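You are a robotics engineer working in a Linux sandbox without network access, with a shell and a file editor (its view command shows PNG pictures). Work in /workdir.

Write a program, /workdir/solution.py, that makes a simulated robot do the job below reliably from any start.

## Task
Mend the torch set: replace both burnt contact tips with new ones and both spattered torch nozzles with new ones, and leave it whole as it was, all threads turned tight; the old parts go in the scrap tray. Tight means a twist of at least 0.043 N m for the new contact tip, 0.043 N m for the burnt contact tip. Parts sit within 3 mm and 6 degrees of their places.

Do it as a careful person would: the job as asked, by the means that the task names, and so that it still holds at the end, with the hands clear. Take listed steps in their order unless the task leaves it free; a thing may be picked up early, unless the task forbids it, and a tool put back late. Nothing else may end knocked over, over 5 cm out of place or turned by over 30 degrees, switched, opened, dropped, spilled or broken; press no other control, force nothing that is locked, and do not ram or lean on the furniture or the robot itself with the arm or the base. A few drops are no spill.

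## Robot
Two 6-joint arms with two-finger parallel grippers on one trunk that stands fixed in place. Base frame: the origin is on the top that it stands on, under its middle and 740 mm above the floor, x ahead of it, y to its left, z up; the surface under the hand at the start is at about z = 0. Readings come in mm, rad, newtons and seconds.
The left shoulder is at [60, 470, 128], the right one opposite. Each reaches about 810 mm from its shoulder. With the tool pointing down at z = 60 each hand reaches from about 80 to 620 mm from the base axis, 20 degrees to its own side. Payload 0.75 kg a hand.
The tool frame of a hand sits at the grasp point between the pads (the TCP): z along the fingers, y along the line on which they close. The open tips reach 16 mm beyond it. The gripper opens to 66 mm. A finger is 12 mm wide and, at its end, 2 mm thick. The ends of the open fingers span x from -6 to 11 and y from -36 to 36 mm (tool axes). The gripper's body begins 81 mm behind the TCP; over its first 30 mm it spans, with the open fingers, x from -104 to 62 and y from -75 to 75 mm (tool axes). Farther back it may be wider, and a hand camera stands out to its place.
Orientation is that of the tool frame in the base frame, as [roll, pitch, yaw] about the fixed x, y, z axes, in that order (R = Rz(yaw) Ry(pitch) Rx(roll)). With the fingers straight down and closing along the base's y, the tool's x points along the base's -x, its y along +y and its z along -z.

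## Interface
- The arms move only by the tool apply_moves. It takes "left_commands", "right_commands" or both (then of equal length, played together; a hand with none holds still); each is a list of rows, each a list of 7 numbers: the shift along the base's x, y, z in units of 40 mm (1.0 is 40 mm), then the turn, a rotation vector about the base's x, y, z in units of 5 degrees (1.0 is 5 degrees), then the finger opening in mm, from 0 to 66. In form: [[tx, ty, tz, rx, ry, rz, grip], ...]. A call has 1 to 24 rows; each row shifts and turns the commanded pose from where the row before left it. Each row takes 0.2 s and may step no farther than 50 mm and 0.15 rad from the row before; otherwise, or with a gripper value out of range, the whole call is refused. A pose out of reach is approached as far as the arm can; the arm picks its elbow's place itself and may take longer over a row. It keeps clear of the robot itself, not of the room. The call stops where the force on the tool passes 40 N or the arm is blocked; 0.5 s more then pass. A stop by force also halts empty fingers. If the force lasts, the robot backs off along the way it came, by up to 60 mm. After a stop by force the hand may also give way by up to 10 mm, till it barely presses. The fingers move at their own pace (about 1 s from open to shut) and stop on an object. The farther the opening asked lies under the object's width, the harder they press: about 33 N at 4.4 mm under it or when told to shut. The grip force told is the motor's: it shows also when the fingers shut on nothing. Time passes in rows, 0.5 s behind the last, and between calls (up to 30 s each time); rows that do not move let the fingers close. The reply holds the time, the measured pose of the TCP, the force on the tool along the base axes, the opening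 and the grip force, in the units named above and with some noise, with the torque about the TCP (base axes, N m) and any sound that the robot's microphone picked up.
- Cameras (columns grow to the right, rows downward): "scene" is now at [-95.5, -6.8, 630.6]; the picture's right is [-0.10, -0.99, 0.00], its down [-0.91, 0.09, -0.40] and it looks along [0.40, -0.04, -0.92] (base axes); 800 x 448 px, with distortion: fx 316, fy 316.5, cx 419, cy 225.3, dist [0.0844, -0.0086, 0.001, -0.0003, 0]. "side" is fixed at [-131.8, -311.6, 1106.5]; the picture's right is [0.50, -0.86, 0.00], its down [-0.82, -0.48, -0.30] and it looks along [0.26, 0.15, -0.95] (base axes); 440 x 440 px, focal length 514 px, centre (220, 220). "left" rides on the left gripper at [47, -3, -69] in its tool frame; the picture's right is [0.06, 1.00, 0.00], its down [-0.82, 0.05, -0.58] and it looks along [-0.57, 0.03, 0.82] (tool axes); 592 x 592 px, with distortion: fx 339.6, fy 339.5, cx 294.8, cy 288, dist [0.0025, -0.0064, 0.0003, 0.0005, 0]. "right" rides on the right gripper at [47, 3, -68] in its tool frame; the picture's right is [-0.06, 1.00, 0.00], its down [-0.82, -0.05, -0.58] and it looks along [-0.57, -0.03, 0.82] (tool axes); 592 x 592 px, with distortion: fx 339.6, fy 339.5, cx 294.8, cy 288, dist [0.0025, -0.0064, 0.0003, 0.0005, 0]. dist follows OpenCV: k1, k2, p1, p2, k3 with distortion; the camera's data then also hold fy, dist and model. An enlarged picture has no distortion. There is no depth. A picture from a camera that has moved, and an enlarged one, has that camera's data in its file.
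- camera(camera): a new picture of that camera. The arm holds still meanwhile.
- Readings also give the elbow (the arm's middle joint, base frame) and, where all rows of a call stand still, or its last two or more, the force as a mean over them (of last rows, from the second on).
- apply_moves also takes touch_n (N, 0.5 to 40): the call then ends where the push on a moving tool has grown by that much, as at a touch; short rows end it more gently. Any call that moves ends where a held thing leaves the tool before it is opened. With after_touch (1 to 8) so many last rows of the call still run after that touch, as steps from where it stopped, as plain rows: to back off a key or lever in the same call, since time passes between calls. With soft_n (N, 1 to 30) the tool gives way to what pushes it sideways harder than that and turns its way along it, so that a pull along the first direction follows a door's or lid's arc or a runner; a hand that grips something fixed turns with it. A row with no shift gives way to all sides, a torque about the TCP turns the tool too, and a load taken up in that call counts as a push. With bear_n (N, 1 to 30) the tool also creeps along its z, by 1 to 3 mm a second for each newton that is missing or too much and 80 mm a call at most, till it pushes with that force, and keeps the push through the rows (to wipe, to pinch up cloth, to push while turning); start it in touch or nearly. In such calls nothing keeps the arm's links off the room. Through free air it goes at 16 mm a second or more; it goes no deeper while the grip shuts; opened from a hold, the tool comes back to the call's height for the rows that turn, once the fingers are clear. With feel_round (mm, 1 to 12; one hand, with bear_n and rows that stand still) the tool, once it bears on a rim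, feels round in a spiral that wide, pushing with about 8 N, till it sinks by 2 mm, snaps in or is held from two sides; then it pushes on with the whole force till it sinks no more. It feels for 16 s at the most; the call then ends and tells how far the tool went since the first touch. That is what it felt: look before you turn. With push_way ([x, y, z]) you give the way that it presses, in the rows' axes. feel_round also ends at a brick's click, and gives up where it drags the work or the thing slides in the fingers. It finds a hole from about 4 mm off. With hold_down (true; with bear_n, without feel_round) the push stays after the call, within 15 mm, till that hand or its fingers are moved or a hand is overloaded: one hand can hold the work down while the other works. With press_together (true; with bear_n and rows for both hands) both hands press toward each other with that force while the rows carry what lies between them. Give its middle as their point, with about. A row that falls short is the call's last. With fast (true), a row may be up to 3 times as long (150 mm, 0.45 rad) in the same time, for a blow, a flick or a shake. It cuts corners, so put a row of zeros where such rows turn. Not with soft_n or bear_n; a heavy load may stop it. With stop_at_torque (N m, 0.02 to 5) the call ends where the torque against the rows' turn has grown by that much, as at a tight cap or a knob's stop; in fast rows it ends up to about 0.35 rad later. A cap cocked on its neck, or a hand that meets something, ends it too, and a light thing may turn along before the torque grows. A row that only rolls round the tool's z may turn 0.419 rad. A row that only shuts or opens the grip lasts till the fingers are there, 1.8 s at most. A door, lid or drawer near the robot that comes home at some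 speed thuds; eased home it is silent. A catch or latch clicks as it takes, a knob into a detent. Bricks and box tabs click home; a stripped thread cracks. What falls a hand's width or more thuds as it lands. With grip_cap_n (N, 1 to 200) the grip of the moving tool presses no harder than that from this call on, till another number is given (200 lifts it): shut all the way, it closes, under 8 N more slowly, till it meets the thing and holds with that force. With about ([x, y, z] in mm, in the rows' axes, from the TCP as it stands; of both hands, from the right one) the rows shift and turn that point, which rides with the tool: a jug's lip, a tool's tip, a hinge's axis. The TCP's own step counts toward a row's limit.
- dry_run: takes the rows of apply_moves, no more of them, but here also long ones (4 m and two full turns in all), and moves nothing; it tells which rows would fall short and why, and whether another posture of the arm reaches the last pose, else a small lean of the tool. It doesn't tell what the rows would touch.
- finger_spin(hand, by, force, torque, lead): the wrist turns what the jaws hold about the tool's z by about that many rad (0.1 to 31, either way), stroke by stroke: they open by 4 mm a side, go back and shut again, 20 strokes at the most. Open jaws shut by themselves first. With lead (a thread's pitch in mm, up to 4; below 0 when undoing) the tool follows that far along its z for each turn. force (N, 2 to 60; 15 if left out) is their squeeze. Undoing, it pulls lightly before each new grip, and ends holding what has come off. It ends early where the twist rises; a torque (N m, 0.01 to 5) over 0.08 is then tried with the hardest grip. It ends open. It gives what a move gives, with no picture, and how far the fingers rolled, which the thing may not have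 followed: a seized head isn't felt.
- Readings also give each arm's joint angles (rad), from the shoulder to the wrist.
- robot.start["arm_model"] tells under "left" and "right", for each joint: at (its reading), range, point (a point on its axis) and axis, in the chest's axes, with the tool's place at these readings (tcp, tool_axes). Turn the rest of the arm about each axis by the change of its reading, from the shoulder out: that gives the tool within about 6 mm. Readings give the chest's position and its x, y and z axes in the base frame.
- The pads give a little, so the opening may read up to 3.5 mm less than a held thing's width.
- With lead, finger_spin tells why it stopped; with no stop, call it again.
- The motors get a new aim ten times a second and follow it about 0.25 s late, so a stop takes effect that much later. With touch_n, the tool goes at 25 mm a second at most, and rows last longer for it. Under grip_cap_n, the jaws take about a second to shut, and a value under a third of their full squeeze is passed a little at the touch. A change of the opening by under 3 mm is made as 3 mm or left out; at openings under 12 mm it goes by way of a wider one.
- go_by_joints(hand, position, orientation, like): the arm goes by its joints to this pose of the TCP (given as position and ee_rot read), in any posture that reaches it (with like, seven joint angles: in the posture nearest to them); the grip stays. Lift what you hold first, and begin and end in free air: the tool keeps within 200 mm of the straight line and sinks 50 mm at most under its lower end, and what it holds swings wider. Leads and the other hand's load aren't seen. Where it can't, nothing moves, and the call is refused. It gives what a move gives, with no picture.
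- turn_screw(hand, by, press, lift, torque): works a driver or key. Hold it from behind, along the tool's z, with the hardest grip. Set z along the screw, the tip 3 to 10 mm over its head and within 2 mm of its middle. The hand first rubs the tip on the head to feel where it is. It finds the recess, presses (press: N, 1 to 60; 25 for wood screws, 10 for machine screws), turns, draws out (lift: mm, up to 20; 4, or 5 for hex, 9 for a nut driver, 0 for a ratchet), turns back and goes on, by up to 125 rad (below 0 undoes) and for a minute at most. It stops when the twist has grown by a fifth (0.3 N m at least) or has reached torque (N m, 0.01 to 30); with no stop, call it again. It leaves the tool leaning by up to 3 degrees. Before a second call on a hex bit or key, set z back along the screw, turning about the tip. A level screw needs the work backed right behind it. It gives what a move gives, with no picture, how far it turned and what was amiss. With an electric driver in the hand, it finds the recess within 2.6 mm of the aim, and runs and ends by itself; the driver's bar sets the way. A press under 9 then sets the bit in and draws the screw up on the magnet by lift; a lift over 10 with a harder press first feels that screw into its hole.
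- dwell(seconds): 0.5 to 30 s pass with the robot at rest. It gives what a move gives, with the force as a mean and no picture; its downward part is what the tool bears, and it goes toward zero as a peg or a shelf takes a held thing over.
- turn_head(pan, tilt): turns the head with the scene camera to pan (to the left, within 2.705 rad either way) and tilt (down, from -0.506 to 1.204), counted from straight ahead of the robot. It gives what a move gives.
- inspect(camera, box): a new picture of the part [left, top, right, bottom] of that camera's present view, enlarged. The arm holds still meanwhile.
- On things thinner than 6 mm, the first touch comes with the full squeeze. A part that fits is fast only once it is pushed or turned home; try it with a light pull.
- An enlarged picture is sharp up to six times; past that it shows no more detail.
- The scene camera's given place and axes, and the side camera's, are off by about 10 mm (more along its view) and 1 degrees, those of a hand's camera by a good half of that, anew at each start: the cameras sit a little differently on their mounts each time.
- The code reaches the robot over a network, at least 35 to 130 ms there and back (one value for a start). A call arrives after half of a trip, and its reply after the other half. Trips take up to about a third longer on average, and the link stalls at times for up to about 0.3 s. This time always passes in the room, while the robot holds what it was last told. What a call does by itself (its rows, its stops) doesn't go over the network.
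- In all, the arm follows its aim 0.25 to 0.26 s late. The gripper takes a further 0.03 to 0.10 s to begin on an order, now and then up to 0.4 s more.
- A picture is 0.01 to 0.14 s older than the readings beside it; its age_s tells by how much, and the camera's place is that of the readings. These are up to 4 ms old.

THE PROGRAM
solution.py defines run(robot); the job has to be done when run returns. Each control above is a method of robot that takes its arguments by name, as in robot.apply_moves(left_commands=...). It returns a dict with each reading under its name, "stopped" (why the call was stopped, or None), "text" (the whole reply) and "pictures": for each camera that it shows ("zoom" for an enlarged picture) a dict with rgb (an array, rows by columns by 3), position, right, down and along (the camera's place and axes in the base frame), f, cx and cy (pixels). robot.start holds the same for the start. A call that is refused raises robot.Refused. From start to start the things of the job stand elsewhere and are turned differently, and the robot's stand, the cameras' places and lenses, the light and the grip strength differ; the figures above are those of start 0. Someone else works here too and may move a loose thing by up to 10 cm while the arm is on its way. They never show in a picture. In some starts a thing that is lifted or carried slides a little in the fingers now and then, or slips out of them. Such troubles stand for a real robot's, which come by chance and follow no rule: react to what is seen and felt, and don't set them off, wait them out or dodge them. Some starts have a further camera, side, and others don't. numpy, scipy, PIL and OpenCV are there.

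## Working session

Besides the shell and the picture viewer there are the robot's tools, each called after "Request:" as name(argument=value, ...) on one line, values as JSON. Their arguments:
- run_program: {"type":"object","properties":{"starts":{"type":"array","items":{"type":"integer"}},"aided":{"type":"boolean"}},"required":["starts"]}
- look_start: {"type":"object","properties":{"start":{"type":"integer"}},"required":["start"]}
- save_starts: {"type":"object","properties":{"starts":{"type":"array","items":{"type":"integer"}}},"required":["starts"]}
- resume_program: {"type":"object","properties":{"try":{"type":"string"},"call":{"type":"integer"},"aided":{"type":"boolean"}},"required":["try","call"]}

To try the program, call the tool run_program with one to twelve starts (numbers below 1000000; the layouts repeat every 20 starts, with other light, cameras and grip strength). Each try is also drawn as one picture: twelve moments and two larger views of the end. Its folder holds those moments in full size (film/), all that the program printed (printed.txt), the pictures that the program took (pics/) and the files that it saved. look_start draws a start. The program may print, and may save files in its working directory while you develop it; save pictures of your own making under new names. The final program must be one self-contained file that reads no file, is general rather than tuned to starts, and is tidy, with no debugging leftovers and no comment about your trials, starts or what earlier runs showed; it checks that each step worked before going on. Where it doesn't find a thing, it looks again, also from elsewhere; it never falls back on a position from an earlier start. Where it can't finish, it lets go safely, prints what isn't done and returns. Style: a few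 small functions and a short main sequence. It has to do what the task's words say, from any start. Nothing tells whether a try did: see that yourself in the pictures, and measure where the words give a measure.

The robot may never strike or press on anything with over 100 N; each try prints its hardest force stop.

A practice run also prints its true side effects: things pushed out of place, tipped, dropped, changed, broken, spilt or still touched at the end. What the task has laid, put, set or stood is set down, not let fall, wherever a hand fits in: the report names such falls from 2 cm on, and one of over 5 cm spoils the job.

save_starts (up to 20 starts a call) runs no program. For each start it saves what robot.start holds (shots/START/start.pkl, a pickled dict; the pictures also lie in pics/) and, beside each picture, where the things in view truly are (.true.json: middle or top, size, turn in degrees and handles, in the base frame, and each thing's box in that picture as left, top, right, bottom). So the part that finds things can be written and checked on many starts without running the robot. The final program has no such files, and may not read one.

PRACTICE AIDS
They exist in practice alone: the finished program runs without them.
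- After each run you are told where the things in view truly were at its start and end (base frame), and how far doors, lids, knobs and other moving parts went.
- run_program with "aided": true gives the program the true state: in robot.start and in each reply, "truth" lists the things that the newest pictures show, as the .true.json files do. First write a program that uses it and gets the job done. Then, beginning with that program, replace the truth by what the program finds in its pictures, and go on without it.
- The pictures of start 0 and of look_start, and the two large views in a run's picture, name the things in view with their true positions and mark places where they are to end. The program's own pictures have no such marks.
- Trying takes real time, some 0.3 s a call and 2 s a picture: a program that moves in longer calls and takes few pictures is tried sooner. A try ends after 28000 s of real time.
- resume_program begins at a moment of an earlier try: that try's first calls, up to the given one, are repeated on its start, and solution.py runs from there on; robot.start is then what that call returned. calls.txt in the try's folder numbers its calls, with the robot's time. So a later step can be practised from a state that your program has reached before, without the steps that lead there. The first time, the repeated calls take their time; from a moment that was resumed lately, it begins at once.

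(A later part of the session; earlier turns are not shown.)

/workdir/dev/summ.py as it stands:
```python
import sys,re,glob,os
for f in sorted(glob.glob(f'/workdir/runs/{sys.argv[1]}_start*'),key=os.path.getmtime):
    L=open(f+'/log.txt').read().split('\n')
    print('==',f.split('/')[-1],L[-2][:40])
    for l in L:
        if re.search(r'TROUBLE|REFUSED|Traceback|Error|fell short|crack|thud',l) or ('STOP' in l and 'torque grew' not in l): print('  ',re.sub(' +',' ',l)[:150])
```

Request:
run_program(starts=[6000,6001,6002,6003,6004,6005,6006,6007,6008,6009,6010,6011])

```text
start 6000: the program ran to its end; ended at 918 s after 546 calls; force stops 0; side effects: none; picture: runs/042_start6000/film.png
truly, at the start (base frame, mm): new contact tip middle [266.0, -418.0, 5.0], turned -3.0 degrees; new torch nozzle middle [65.0, -224.0, 13.0], turned 151.0 degrees; new contact tip middle [232.0, -341.0, 5.0], turned 101.0 degrees; new torch nozzle middle [220.0, -262.0, 13.0], turned -6.0 degrees; burnt contact tip middle [147.0, 15.0, 149.0], turned -90.0 degrees; burnt contact tip middle [147.0, -135.0, 149.0], turned -90.0 degrees; spattered torch nozzle middle [147.0, 15.0, 135.0], turned -90.0 degrees; spattered torch nozzle middle [147.0, -135.0, 135.0], turned -90.0 degrees; scrap tray top [24.0, 219.0, 4.0], turned -84.0 degrees; tripod work light middle [99.0, 856.0, -40.0], turned 90.0 degrees
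truly, at the end (base frame, mm): new contact tip middle [147.0, -135.0, 149.0], turned -177.0 degrees; new torch nozzle middle [147.0, 15.0, 135.0], turned -48.0 degrees; new contact tip middle [147.0, 15.0, 149.0], turned -41.0 degrees; new torch nozzle middle [147.0, -135.0, 135.0], turned -146.0 degrees; burnt contact tip middle [73.0, 224.0, 20.0], turned 6.0 degrees; burnt contact tip middle [79.0, 177.0, 20.0], turned -19.0 degrees; spattered torch nozzle middle [-13.0, 168.0, 34.0], turned -119.0 degrees; spattered torch nozzle middle [31.0, 218.0, 34.0], turned -150.0 degrees; scrap tray top [24.0, 219.0, 4.0], turned -84.0 degrees; tripod work light middle [99.0, 856.0, -40.0], turned 90.0 degrees

start 6001: the program ran to its end; ended at 1006 s after 615 calls; force stops 0; side effects: none; picture: runs/042_start6001/film.png
truly, at the start (base frame, mm): new contact tip middle [133.0, -221.0, 5.0], turned 129.0 degrees; new torch nozzle middle [103.0, -16.0, 13.0], turned -114.0 degrees; new contact tip middle [21.0, -317.0, 5.0], turned -45.0 degrees; new torch nozzle middle [274.0, -13.0, 12.0], turned -23.0 degrees; burnt contact tip middle [197.0, 15.0, 149.0], turned -90.0 degrees; burnt contact tip middle [197.0, -135.0, 149.0], turned -90.0 degrees; spattered torch nozzle middle [197.0, 15.0, 135.0], turned -90.0 degrees; spattered torch nozzle middle [197.0, -135.0, 135.0], turned -90.0 degrees; scrap tray top [177.0, 222.0, 4.0], turned -88.0 degrees; torch neck leaflet middle [424.0, 66.0, 133.0], turned -85.0 degrees; tripod work light middle [149.0, 856.0, -40.0], turned 90.0 degrees; scrap tray middle [177.0, 222.0, 15.0], turned -88.0 degrees
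truly, at the end (base frame, mm): new contact tip middle [197.0, 15.0, 149.0], turned -158.0 degrees; new torch nozzle middle [197.0, -135.0, 135.0], turned -78.0 degrees; new contact tip middle [197.0, -135.0, 149.0], turned 1.0 degrees; new torch nozzle middle [197.0, 15.0, 135.0], turned -162.0 degrees; burnt contact tip middle [186.0, 221.0, 20.0], turned 161.0 degrees; burnt contact tip middle [141.0, 221.0, 20.0], turned 31.0 degrees; spattered torch nozzle middle [185.0, 176.0, 34.0], turned -89.0 degrees; spattered torch nozzle middle [228.0, 225.0, 34.0], turned -27.0 degrees; scrap tray top [177.0, 222.0, 4.0], turned -88.0 degrees; scrap tray middle [177.0, 222.0, 15.0], turned -88.0 degrees; tripod work light middle [149.0, 856.0, -40.0], turned 90.0 degrees

start 6002: the program ran to its end; ended at 1026 s after 596 calls; force stops 0; side effects: none; picture: runs/042_start6002/film.png
truly, at the start (base frame, mm): new contact tip middle [53.0, -249.0, 5.0], turned 101.0 degrees; new torch nozzle middle [115.0, -84.0, 13.0], turned -107.0 degrees; new contact tip middle [40.0, -73.0, 5.0], turned -140.0 degrees; new torch nozzle middle [24.0, -185.0, 13.0], turned -173.0 degrees; burnt contact tip middle [197.0, 15.0, 149.0], turned -90.0 degrees; burnt contact tip middle [197.0, -135.0, 149.0], turned -90.0 degrees; spattered torch nozzle middle [197.0, 15.0, 135.0], turned -90.0 degrees; spattered torch nozzle middle [197.0, -135.0, 135.0], turned -90.0 degrees; scrap tray top [104.0, 196.0, 4.0], turned -67.0 degrees; tripod work light middle [149.0, 856.0, -40.0], turned 90.0 degrees
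truly, at the end (base frame, mm): new contact tip middle [197.0, -135.0, 149.0], turned -21.0 degrees; new torch nozzle middle [197.0, 15.0, 135.0], turned 157.0 degrees; new contact tip middle [197.0, 15.0, 149.0], turned 56.0 degrees; new torch nozzle middle [197.0, -135.0, 135.0], turned -119.0 degrees; burnt contact tip middle [170.0, 175.0, 20.0], turned 40.0 degrees; burnt contact tip middle [69.0, 179.0, 20.0], turned 71.0 degrees; spattered torch nozzle middle [88.0, 140.0, 34.0], turned -121.0 degrees; spattered torch nozzle middle [114.0, 198.0, 34.0], turned -148.0 degrees; scrap tray top [104.0, 196.0, 4.0], turned -67.0 degrees; tripod work light middle [149.0, 856.0, -40.0], turned 90.0 degrees; scrap tray middle [104.0, 196.0, 15.0], turned -67.0 degrees

start 6003: the program ran to its end; ended at 1003 s after 592 calls; force stops 0; side effects: none; picture: runs/042_start6003/film.png
truly, at the start (base frame, mm): new contact tip middle [293.0, -127.0, 5.0], turned 169.0 degrees; new torch nozzle middle [83.0, 12.0, 13.0], turned -6.0 degrees; new contact tip middle [94.0, -122.0, 5.0], turned 21.0 degrees; new torch nozzle middle [237.0, -277.0, 13.0], turned 10.0 degrees; burnt contact tip middle [197.0, 65.0, 149.0], turned -90.0 degrees; burnt contact tip middle [197.0, -85.0, 149.0], turned -90.0 degrees; spattered torch nozzle middle [197.0, 65.0, 135.0], turned -90.0 degrees; spattered torch nozzle middle [197.0, -85.0, 135.0], turned -90.0 degrees; scrap tray top [117.0, 259.0, 4.0], turned -79.0 degrees; torch neck leaflet middle [438.0, 83.0, 133.0], turned -90.0 degrees; scrap tray middle [117.0, 259.0, 15.0], turned -79.0 degrees
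truly, at the end (base frame, mm): new contact tip middle [197.0, 65.0, 149.0], turned -138.0 degrees; new torch nozzle middle [197.0, 65.0, 135.0], turned -173.0 degrees; new contact tip middle [197.0, -85.0, 149.0], turned -163.0 degrees; new torch nozzle middle [197.0, -85.0, 135.0], turned -146.0 degrees; burnt contact tip middle [131.0, 216.0, 20.0], turned 14.0 degrees; burnt contact tip middle [176.0, 225.0, 20.0], turned 126.0 degrees; spattered torch nozzle middle [86.0, 206.0, 34.0], turned 0.0 degrees; spattered torch nozzle middle [168.0, 270.0, 34.0], turned -148.0 degrees; scrap tray top [117.0, 259.0, 4.0], turned -79.0 degrees; scrap tray middle [117.0, 259.0, 15.0], turned -79.0 degrees; tripod work light middle [149.0, 906.0, -40.0], turned 90.0 degrees

start 6004: the program ran to its end; ended at 1003 s after 597 calls; force stops 0; side effects: none; picture: runs/042_start6004/film.png
truly, at the start (base frame, mm): new contact tip middle [231.0, -53.0, 5.0], turned 154.0 degrees; new torch nozzle middle [150.0, -246.0, 12.0], turned -85.0 degrees; new contact tip middle [35.0, -163.0, 5.0], turned 57.0 degrees; new torch nozzle middle [126.0, -220.0, 12.0], turned -57.0 degrees; burnt contact tip middle [147.0, 15.0, 149.0], turned -90.0 degrees; burnt contact tip middle [147.0, -135.0, 149.0], turned -90.0 degrees; spattered torch nozzle middle [147.0, 15.0, 135.0], turned -90.0 degrees; spattered torch nozzle middle [147.0, -135.0, 135.0], turned -90.0 degrees; scrap tray top [100.0, 203.0, 4.0], turned -63.0 degrees; torch neck leaflet middle [378.0, -167.0, 133.0], turned -95.0 degrees; tripod work light middle [99.0, 856.0, -40.0], turned 90.0 degrees
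truly, at the end (base frame, mm): new contact tip middle [147.0, -135.0, 149.0], turned -158.0 degrees; new torch nozzle middle [147.0, -135.0, 135.0], turned 137.0 degrees; new contact tip middle [147.0, 15.0, 149.0], turned -108.0 degrees; new torch nozzle middle [147.0, 15.0, 135.0], turned -16.0 degrees; burnt contact tip middle [35.0, 232.0, 20.0], turned 10.0 degrees; burnt contact tip middle [80.0, 149.0, 20.0], turned 113.0 degrees; spattered torch nozzle middle [159.0, 190.0, 34.0], turned -88.0 degrees; spattered torch nozzle middle [103.0, 211.0, 34.0], turned -32.0 degrees; scrap tray top [100.0, 203.0, 4.0], turned -63.0 degrees; tripod work light middle [99.0, 856.0, -40.0], turned 90.0 degrees; torch neck leaflet middle [378.0, -167.0, 133.0], turned -95.0 degrees

start 6005: the program ran to its end; ended at 977 s after 582 calls; force stops 0; side effects: none; picture: runs/042_start6005/film.png
truly, at the start (base frame, mm): new contact tip middle [21.0, -193.0, 5.0], turned 165.0 degrees; new torch nozzle middle [188.0, -84.0, 22.0], turned -75.0 degrees; new contact tip middle [257.0, -277.0, 5.0], turned 17.0 degrees; new torch nozzle middle [59.0, -113.0, 13.0], turned 108.0 degrees; burnt contact tip middle [147.0, 15.0, 149.0], turned -90.0 degrees; burnt contact tip middle [147.0, -135.0, 149.0], turned -90.0 degrees; spattered torch nozzle middle [147.0, 15.0, 135.0], turned -90.0 degrees; spattered torch nozzle middle [147.0, -135.0, 135.0], turned -90.0 degrees; scrap tray top [146.0, 271.0, 4.0], turned -72.0 degrees; scrap tray middle [146.0, 271.0, 15.0], turned -72.0 degrees; tripod work light middle [99.0, 856.0, -40.0], turned 90.0 degrees
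truly, at the end (base frame, mm): new contact tip middle [147.0, 15.0, 149.0], turned -31.0 degrees; new torch nozzle middle [147.0, 15.0, 135.0], turned -62.0 degrees; new contact tip middle [147.0, -135.0, 149.0], turned -42.0 degrees; new torch nozzle middle [147.0, -135.0, 135.0], turned -79.0 degrees; burnt contact tip middle [165.0, 228.0, 20.0], turned 42.0 degrees; burnt contact tip middle [153.0, 273.0, 20.0], turned 92.0 degrees; spattered torch nozzle middle [125.0, 216.0, 34.0], turned 32.0 degrees; spattered torch nozzle middle [195.0, 285.0, 34.0], turned 121.0 degrees; scrap tray top [146.0, 271.0, 4.0], turned -72.0 degrees; scrap tray middle [146.0, 271.0, 15.0], turned -72.0 degrees; tripod work light middle [99.0, 856.0, -40.0], turned 90.0 degrees

start 6006: the program ran to its end; ended at 937 s after 556 calls; force stops 0; side effects: none; picture: runs/042_start6006/film.png
truly, at the start (base frame, mm): new contact tip middle [173.0, -243.0, 5.0], turned 24.0 degrees; new torch nozzle middle [222.0, -142.0, 13.0], turned 9.0 degrees; new contact tip middle [3.0, -153.0, 5.0], turned 142.0 degrees; new torch nozzle middle [241.0, -54.0, 13.0], turned 178.0 degrees; burnt contact tip middle [147.0, 15.0, 149.0], turned -90.0 degrees; burnt contact tip middle [147.0, -135.0, 149.0], turned -90.0 degrees; spattered torch nozzle middle [147.0, 15.0, 135.0], turned -90.0 degrees; spattered torch nozzle middle [147.0, -135.0, 135.0], turned -90.0 degrees; scrap tray top [120.0, 234.0, 4.0], turned -80.0 degrees; torch neck leaflet middle [415.0, -98.0, 133.0], turned -81.0 degrees; tripod work light middle [99.0, 856.0, -40.0], turned 90.0 degrees; scrap tray middle [120.0, 234.0, 15.0], turned -80.0 degrees
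truly, at the end (base frame, mm): new contact tip middle [147.0, 15.0, 149.0], turned -39.0 degrees; new torch nozzle middle [147.0, 15.0, 135.0], turned -63.0 degrees; new contact tip middle [147.0, -135.0, 149.0], turned -85.0 degrees; new torch nozzle middle [147.0, -135.0, 135.0], turned -44.0 degrees; burnt contact tip middle [178.0, 198.0, 20.0], turned 11.0 degrees; burnt contact tip middle [126.0, 233.0, 20.0], turned 125.0 degrees; spattered torch nozzle middle [87.0, 183.0, 34.0], turned -118.0 degrees; spattered torch nozzle middle [170.0, 241.0, 34.0], turned -121.0 degrees; scrap tray top [120.0, 234.0, 4.0], turned -80.0 degrees; tripod work light middle [99.0, 856.0, -40.0], turned 90.0 degrees; scrap tray middle [120.0, 234.0, 15.0], turned -80.0 degrees

start 6007: the program ran to its end; ended at 996 s after 598 calls; force stops 0; side effects: none; picture: runs/042_start6007/film.png
truly, at the start (base frame, mm): new contact tip middle [107.0, -135.0, 5.0], turned -86.0 degrees; new torch nozzle middle [40.0, -166.0, 13.0], turned 66.0 degrees; new contact tip middle [31.0, -299.0, 5.0], turned -2.0 degrees; new torch nozzle middle [32.0, -237.0, 13.0], turned -161.0 degrees; burnt contact tip middle [197.0, 65.0, 149.0], turned -90.0 degrees; burnt contact tip middle [197.0, -85.0, 149.0], turned -90.0 degrees; spattered torch nozzle middle [197.0, 65.0, 135.0], turned -90.0 degrees; spattered torch nozzle middle [197.0, -85.0, 135.0], turned -90.0 degrees; scrap tray top [141.0, 252.0, 4.0], turned -80.0 degrees; scrap tray middle [141.0, 252.0, 15.0], turned -80.0 degrees
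truly, at the end (base frame, mm): new contact tip middle [197.0, -85.0, 149.0], turned -68.0 degrees; new torch nozzle middle [197.0, -85.0, 135.0], turned 169.0 degrees; new contact tip middle [197.0, 65.0, 149.0], turned -142.0 degrees; new torch nozzle middle [197.0, 65.0, 135.0], turned 126.0 degrees; burnt contact tip middle [197.0, 216.0, 20.0], turned 38.0 degrees; burnt contact tip middle [98.0, 242.0, 20.0], turned 92.0 degrees; spattered torch nozzle middle [110.0, 198.0, 34.0], turned -121.0 degrees; spattered torch nozzle middle [189.0, 259.0, 34.0], turned -150.0 degrees; scrap tray top [141.0, 252.0, 4.0], turned -80.0 degrees; scrap tray middle [141.0, 252.0, 15.0], turned -80.0 degrees; tripod work light middle [149.0, 906.0, -40.0], turned 90.0 degrees

start 6008: the program ran to its end; ended at 986 s after 588 calls; force stops 0; side effects: none; picture: runs/042_start6008/film.png
truly, at the start (base frame, mm): new contact tip middle [259.0, -353.0, 5.0], turned 22.0 degrees; new torch nozzle middle [75.0, -234.0, 13.0], turned 88.0 degrees; new contact tip middle [98.0, -179.0, 5.0], turned -86.0 degrees; new torch nozzle middle [253.0, -392.0, 13.0], turned 164.0 degrees; burnt contact tip middle [197.0, 15.0, 149.0], turned -90.0 degrees; burnt contact tip middle [197.0, -135.0, 149.0], turned -90.0 degrees; spattered torch nozzle middle [197.0, 15.0, 135.0], turned -90.0 degrees; spattered torch nozzle middle [197.0, -135.0, 135.0], turned -90.0 degrees; scrap tray top [176.0, 237.0, 4.0], turned -60.0 degrees; tripod work light middle [149.0, 856.0, -40.0], turned 90.0 degrees; torch neck leaflet middle [469.0, -80.0, 133.0], turned -81.0 degrees; scrap tray middle [176.0, 237.0, 15.0], turned -60.0 degrees
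truly, at the end (base frame, mm): new contact tip middle [197.0, 15.0, 149.0], turned -52.0 degrees; new torch nozzle middle [197.0, -135.0, 135.0], turned -80.0 degrees; new contact tip middle [197.0, -135.0, 149.0], turned 178.0 degrees; new torch nozzle middle [197.0, 15.0, 135.0], turned 135.0 degrees; burnt contact tip middle [121.0, 255.0, 20.0], turned 13.0 degrees; burnt contact tip middle [146.0, 218.0, 20.0], turned 11.0 degrees; spattered torch nozzle middle [166.0, 179.0, 34.0], turned 0.0 degrees; spattered torch nozzle middle [223.0, 260.0, 34.0], turned -117.0 degrees; scrap tray top [176.0, 237.0, 4.0], turned -60.0 degrees; tripod work light middle [149.0, 856.0, -40.0], turned 90.0 degrees; scrap tray middle [176.0, 237.0, 15.0], turned -60.0 degrees

start 6009: the program ran to its end; ended at 993 s after 609 calls; force stops 0; side effects: none; picture: runs/042_start6009/film.png
truly, at the start (base frame, mm): new contact tip middle [252.0, -215.0, 5.0], turned 119.0 degrees; new torch nozzle middle [93.0, -136.0, 13.0], turned -180.0 degrees; new contact tip middle [117.0, -78.0, 5.0], turned -180.0 degrees; new torch nozzle middle [52.0, -255.0, 13.0], turned -124.0 degrees; burnt contact tip middle [197.0, 65.0, 149.0], turned -90.0 degrees; burnt contact tip middle [197.0, -85.0, 149.0], turned -90.0 degrees; spattered torch nozzle middle [197.0, 65.0, 135.0], turned -90.0 degrees; spattered torch nozzle middle [197.0, -85.0, 135.0], turned -90.0 degrees; scrap tray top [162.0, 258.0, 4.0], turned -81.0 degrees; torch neck leaflet middle [441.0, -105.0, 133.0], turned -103.0 degrees; scrap tray middle [162.0, 258.0, 15.0], turned -81.0 degrees
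truly, at the end (base frame, mm): new contact tip middle [197.0, -85.0, 149.0], turned -162.0 degrees; new torch nozzle middle [197.0, 65.0, 135.0], turned -141.0 degrees; new contact tip middle [197.0, 65.0, 149.0], turned 179.0 degrees; new torch nozzle middle [197.0, -85.0, 135.0], turned -33.0 degrees; burnt contact tip middle [126.0, 253.0, 20.0], turned 128.0 degrees; burnt contact tip middle [133.0, 208.0, 20.0], turned 91.0 degrees; spattered torch nozzle middle [224.0, 226.0, 34.0], turned -8.0 degrees; spattered torch nozzle middle [170.0, 260.0, 34.0], turned -149.0 degrees; scrap tray top [163.0, 258.0, 4.0], turned -81.0 degrees; scrap tray middle [163.0, 258.0, 15.0], turned -81.0 degrees; tripod work light middle [149.0, 906.0, -40.0], turned 90.0 degrees
scrap: the left arm stopped in row 10 (left hand): the held thing left the tool
renew: the right arm stopped in row 6 (right hand): the held thing left the tool

start 6010: the program ran to its end; ended at 1004 s after 605 calls; force stops 0; side effects: none; picture: runs/042_start6010/film.png
truly, at the start (base frame, mm): new contact tip middle [277.0, -208.0, 5.0], turned 136.0 degrees; new torch nozzle middle [48.0, -102.0, 13.0], turned 86.0 degrees; new contact tip middle [315.0, -75.0, 5.0], turned -60.0 degrees; new torch nozzle middle [211.0, 26.0, 23.0], turned 88.0 degrees; burnt contact tip middle [197.0, 115.0, 149.0], turned -90.0 degrees; burnt contact tip middle [197.0, -35.0, 149.0], turned -90.0 degrees; spattered torch nozzle middle [197.0, 115.0, 135.0], turned -90.0 degrees; spattered torch nozzle middle [197.0, -35.0, 135.0], turned -90.0 degrees; scrap tray top [118.0, 263.0, 4.0], turned -61.0 degrees; torch neck leaflet middle [442.0, -22.0, 133.0], turned -90.0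 degrees; scrap tray middle [118.0, 263.0, 15.0], turned -61.0 degrees
truly, at the end (base frame, mm): new contact tip middle [197.0, -35.0, 149.0], turned -169.0 degrees; new torch nozzle middle [197.0, -35.0, 135.0], turned -61.0 degrees; new contact tip middle [197.0, 115.0, 149.0], turned -60.0 degrees; new torch nozzle middle [197.0, 115.0, 135.0], turned 45.0 degrees; burnt contact tip middle [153.0, 230.0, 20.0], turned 125.0 degrees; burnt contact tip middle [127.0, 267.0, 20.0], turned -21.0 degrees; spattered torch nozzle middle [189.0, 250.0, 34.0], turned -119.0 degrees; spattered torch nozzle middle [90.0, 246.0, 34.0], turned -28.0 degrees; scrap tray top [118.0, 263.0, 4.0], turned -61.0 degrees; scrap tray middle [118.0, 263.0, 15.0], turned -61.0 degrees

start 6011: the program ran to its end; ended at 934 s after 564 calls; force stops 0; side effects: none; picture: runs/042_start6011/film.png
truly, at the start (base frame, mm): new contact tip middle [242.0, -313.0, 5.0], turned -175.0 degrees; new torch nozzle middle [25.0, -323.0, 13.0], turned 142.0 degrees; new contact tip middle [69.0, -115.0, 5.0], turned -13.0 degrees; new torch nozzle middle [122.0, -124.0, 13.0], turned -110.0 degrees; burnt contact tip middle [197.0, 65.0, 149.0], turned -90.0 degrees; burnt contact tip middle [197.0, -85.0, 149.0], turned -90.0 degrees; spattered torch nozzle middle [197.0, 65.0, 135.0], turned -90.0 degrees; spattered torch nozzle middle [197.0, -85.0, 135.0], turned -90.0 degrees; scrap tray top [234.0, 306.0, 4.0], turned -109.0 degrees; scrap tray middle [234.0, 306.0, 15.0], turned -109.0 degrees; torch neck leaflet middle [433.0, -60.0, 133.0], turned -105.0 degrees
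truly, at the end (base frame, mm): new contact tip middle [197.0, -85.0, 149.0], turned -176.0 degrees; new torch nozzle middle [197.0, 65.0, 135.0], turned -67.0 degrees; new contact tip middle [197.0, 65.0, 149.0], turned -140.0 degrees; new torch nozzle middle [197.0, -85.0, 135.0], turned -147.0 degrees; burnt contact tip middle [184.0, 280.0, 20.0], turned 156.0 degrees; burnt contact tip middle [226.0, 265.0, 20.0], turned 129.0 degrees; spattered torch nozzle middle [256.0, 354.0, 34.0], turned 60.0 degrees; spattered torch nozzle middle [285.0, 293.0, 34.0], turned -121.0 degrees; scrap tray top [234.0, 306.0, 4.0], turned -109.0 degrees; scrap tray middle [234.0, 306.0, 15.0], turned -109.0 degrees; tripod work light middle [149.0, 906.0, -40.0], turned 90.0 degrees
```

```bash
cd /workdir/dev; grep -l "Tz\|ft_torque" t*.py | tr '\n' ' '; python3 summ.py 042 | grep -v "force on the tool changed" | cut -c1-140; awk '/> tighten/{f=1} f&&/roll|STOP|shut/{print} /> travel/&&f&&n++>0{exit}' ../runs/042_start6003/log.txt | cut -c1-150
```

```text
t46.py t52.py t73.py == 042_start6000 546 t918  END real 688
== 042_start6011 564 t934  END real 708
   534 t881 STOP stopped in row 2 (right hand): it sank and bears again, or is held from two sides; the commanded pose is now the measured o
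== 042_start6006 556 t937  END real 739
== 042_start6007 598 t996  END real 781
== 042_start6008 588 t986  END real 746
== 042_start6002 596 t1026  END real 775
== 042_start6005 582 t977  END real 758
== 042_start6001 615 t1006  END real 794
== 042_start6004 597 t1003  END real 798
== 042_start6010 605 t1004  END real 786
== 042_start6009 609 t993  END real 776
   85 t132 STOP stopped in row 10 (left hand): the held thing left the tool; the commanded pose is now the measured one
   86 t133 TROUBLE glide the left arm stopped in row 10 (left hand): the held thing left the tool
   526 t862 STOP stopped in row 6 (right hand): the held thing left the tool; the commanded pose is now the measured one
   527 t863 TROUBLE glide the right arm stopped in row 6 (right hand): the held thing left the tool
== 042_start6003 592 t1003  END real 783
   490 t832 STOP stopped in row 2 (right hand): it sank and bears again, or is held from two sides; the commanded pose is now the measured o
302 t515    roll -3.6 q6 -2.74 p [200.4 -94.8 190.2] Tz -0.02 F [0.4, 0.4, -0.7] w 19.7
305 t520    shut w 8.9 f 23.1 p [201.  -93.1 165.6]
306 t523    roll 5.3 q6 2.56 p [201.2 -93.  164.9] Tz 0.01 F [0.3, -0.2, 0.0] w 8.9
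308 t528    roll -5.3 q6 -2.74 p [200.7 -93.3 165.3] Tz 0.04 F [0.1, 0.4, 0.3] w 19.7
311 t532    shut w 8.6 f 23.7 p [200.6 -93.4 165.9]
312 t536    roll 5.3 q6 2.55 p [201.2 -93.3 165. ] Tz 0.0 F [0.7, 1.9, 0.0] w 8.6
314 t540    roll -5.3 q6 -2.74 p [200.1 -93.8 165.3] Tz -0.05 F [0.2, 0.2, 0.4] w 19.7
317 t545    shut w 8.9 f 23.3 p [200.7 -92.9 166. ]
318 t549    roll 5.3 q6 2.55 p [201.1 -93.  165.2] Tz 0.0 F [0.5, 1.7, 0.2] w 8.9
320 t554    roll -5.3 q6 -2.74 p [200.8 -94.1 165.4] Tz -0.01 F [0.0, 2.0, 0.6] w 19.7
324 t559    shut w 8.6 f 23.5 p [200.4 -93.4 165.7]
325 t562    STOP stopped in row 10 (right hand): the torque grew by the amount asked; the commanded pose is now the measured one
326 t563    roll 5.3 q6 0.42 p [200.8 -93.  165.3] Tz 0.06 F [0.4, 0.6, 0.9] w 8.9
327 t565    roll 0.2 q6 0.62 p [201.3 -92.7 165.1] Tz 0.06 F [1.9, 1.9, 4.3] w 8.6
329 t569    roll -3.4 q6 -2.74 p [200.5 -92.8 165.1] Tz 0.01 F [0.3, 1.0, 1.1] w 19.7
331 t571    shut w 8.9 f 21.9 p [201.  -92.7 166.2]
332 t572    STOP stopped in row 3 (right hand): the torque grew by the amount asked; the commanded pose is now the measured one
333 t573    roll 5.3 q6 -2.60 p [200.9 -92.7 166.2] Tz -0.03 F [0.3, 1.0, 1.5] w 8.9
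334 t575    roll 0.2 q6 -2.40 p [201.  -92.7 166.2] Tz 0.07 F [0.4, 3.1, 1.4] w 8.9
```

View /workdir/runs/042_start6009/film.png

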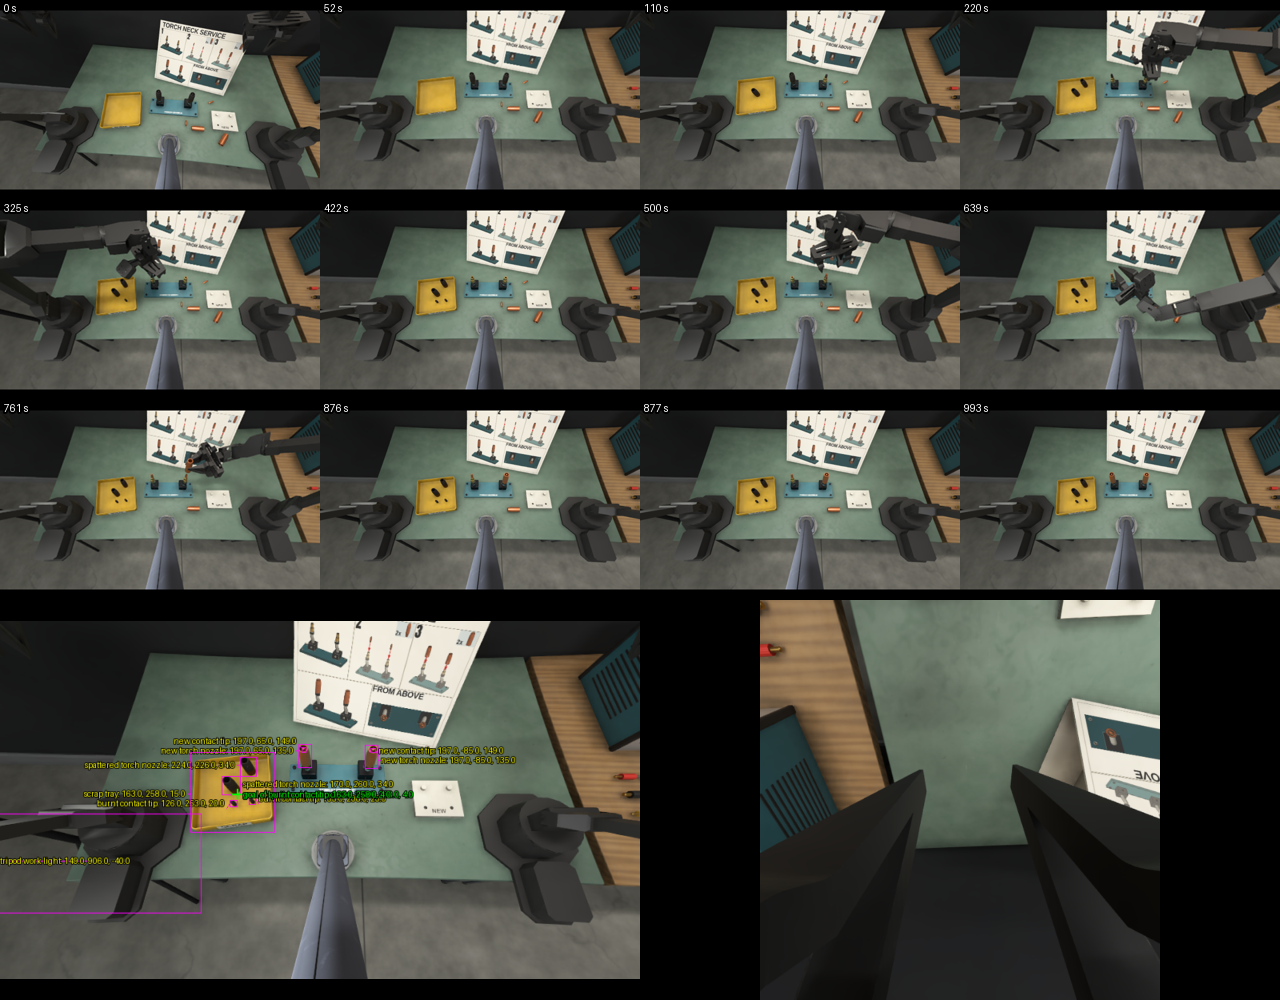

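```bash
cd /workdir/dev; cat t52.py; echo ----; cat t46.py | head -30
```

```text
import glob,re,sys
import numpy as np
held=[];free=[];strokes=[];low=[]
for run in sys.argv[1:]:
  for f in sorted(glob.glob(f'/workdir/runs/{run}_start*/log.txt')):
    L=open(f).read().split('\n')
    for i,l in enumerate(L):
        if '> tighten' in l:
            j=i+1; tz=[]; fr=[]; turn=0
            while 'check' not in L[j] and 'TROUBLE' not in L[j]:
                m=re.search(r'roll (\S+) q6 (\S+) .*Tz (\S+) .* w (\S+)',L[j])
                if m:
                    a,q,t,w=map(float,m.groups())
                    if a==0.2 and w<12: tz.append(t)
                    elif a==5.3:
                        turn+=q+2.75
                        if q>2.5: fr.append(t)
                j+=1
            held+=tz; free+=fr; strokes.append(turn)
            if np.mean(tz)<0.055: low.append((f.split('/')[-2],tz,round(turn,1)))
print(len(held),np.mean(held),np.std(held),np.percentile(held,[0,5,50,95,100]))
print(len(free),np.mean(free),np.std(free))
print(np.round(np.percentile(strokes,[0,5,25,50,75,95,100]),1))
print(low)
----
import rec,sys,re,glob,numpy as np
for f in sorted(glob.glob(f'/workdir/runs/{sys.argv[1]}_start*')):
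  R=rec.read(f)
  for n,(nm,k,r) in enumerate(R):
    if 'bear_n' in k:
        s='left' if 'left_commands' in k else 'right'
        pr=R[n-1][2]
        tr=None
        for nn in range(n,min(n+14,len(R))):
            t=R[nn][2].get('truth')
            if t and R[nn][0]=='inspect':
                tr=[(np.round(x['centre'],1).tolist()) for x in t if 'new' in x['name'] and 'nozzle' in x['name'] and x['centre'][2]>100]; break
        print(f[-2:],s[0],'d',np.round(np.subtract(r[s+'_position'],pr[s+'_position']),1),'F0',pr[s+'_contact_force'],'F',r[s+'_contact_force'],'T',r[s+'_ft_torque'],[t[2] for t in tr or []],[l[:90] for l in r['text'].split('\n') if not re.match(r'(left|right)_|time|chest|head',l)][:2])
```

```bash
cd /workdir/dev; python3 t52.py 042; python3 t52.py 030 035 036 038 039 042; cat ../runs/042_start6003/printed.txt | head; ls ../runs/042_start6003
```

```text
48 0.076875 0.021617532429334604 [0.03   0.0435 0.08   0.11   0.12  ]
72 0.007222222222222223 0.02456410107714905
[19.1 19.2 19.2 19.3 19.5 20.  20.3]
[('042_start6002', [0.03, 0.07], 19.3), ('042_start6006', [0.06, 0.03], 19.2)]
223 0.07843049327354261 0.022325624506878906 [0.   0.05 0.08 0.12 0.15]
334 0.010179640718562874 0.021430099541018998
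[19.  19.1 19.2 19.3 19.6 20.3 25.9]
[('035_start319', [0.02, 0.07], 25.9), ('036_start4030', [0.05, 0.04], 19.7), ('039_start159', [0.07, 0.0], 19.3), ('039_start5014', [0.06, 0.04], 19.1), ('042_start6002', [0.03, 0.07], 19.3), ('042_start6006', [0.06, 0.03], 19.2)]
calls.txt
film
film.png
log.txt
looks.pkl
main_copy.py
pics
printed.txt
rec.pkl
solution.py
```

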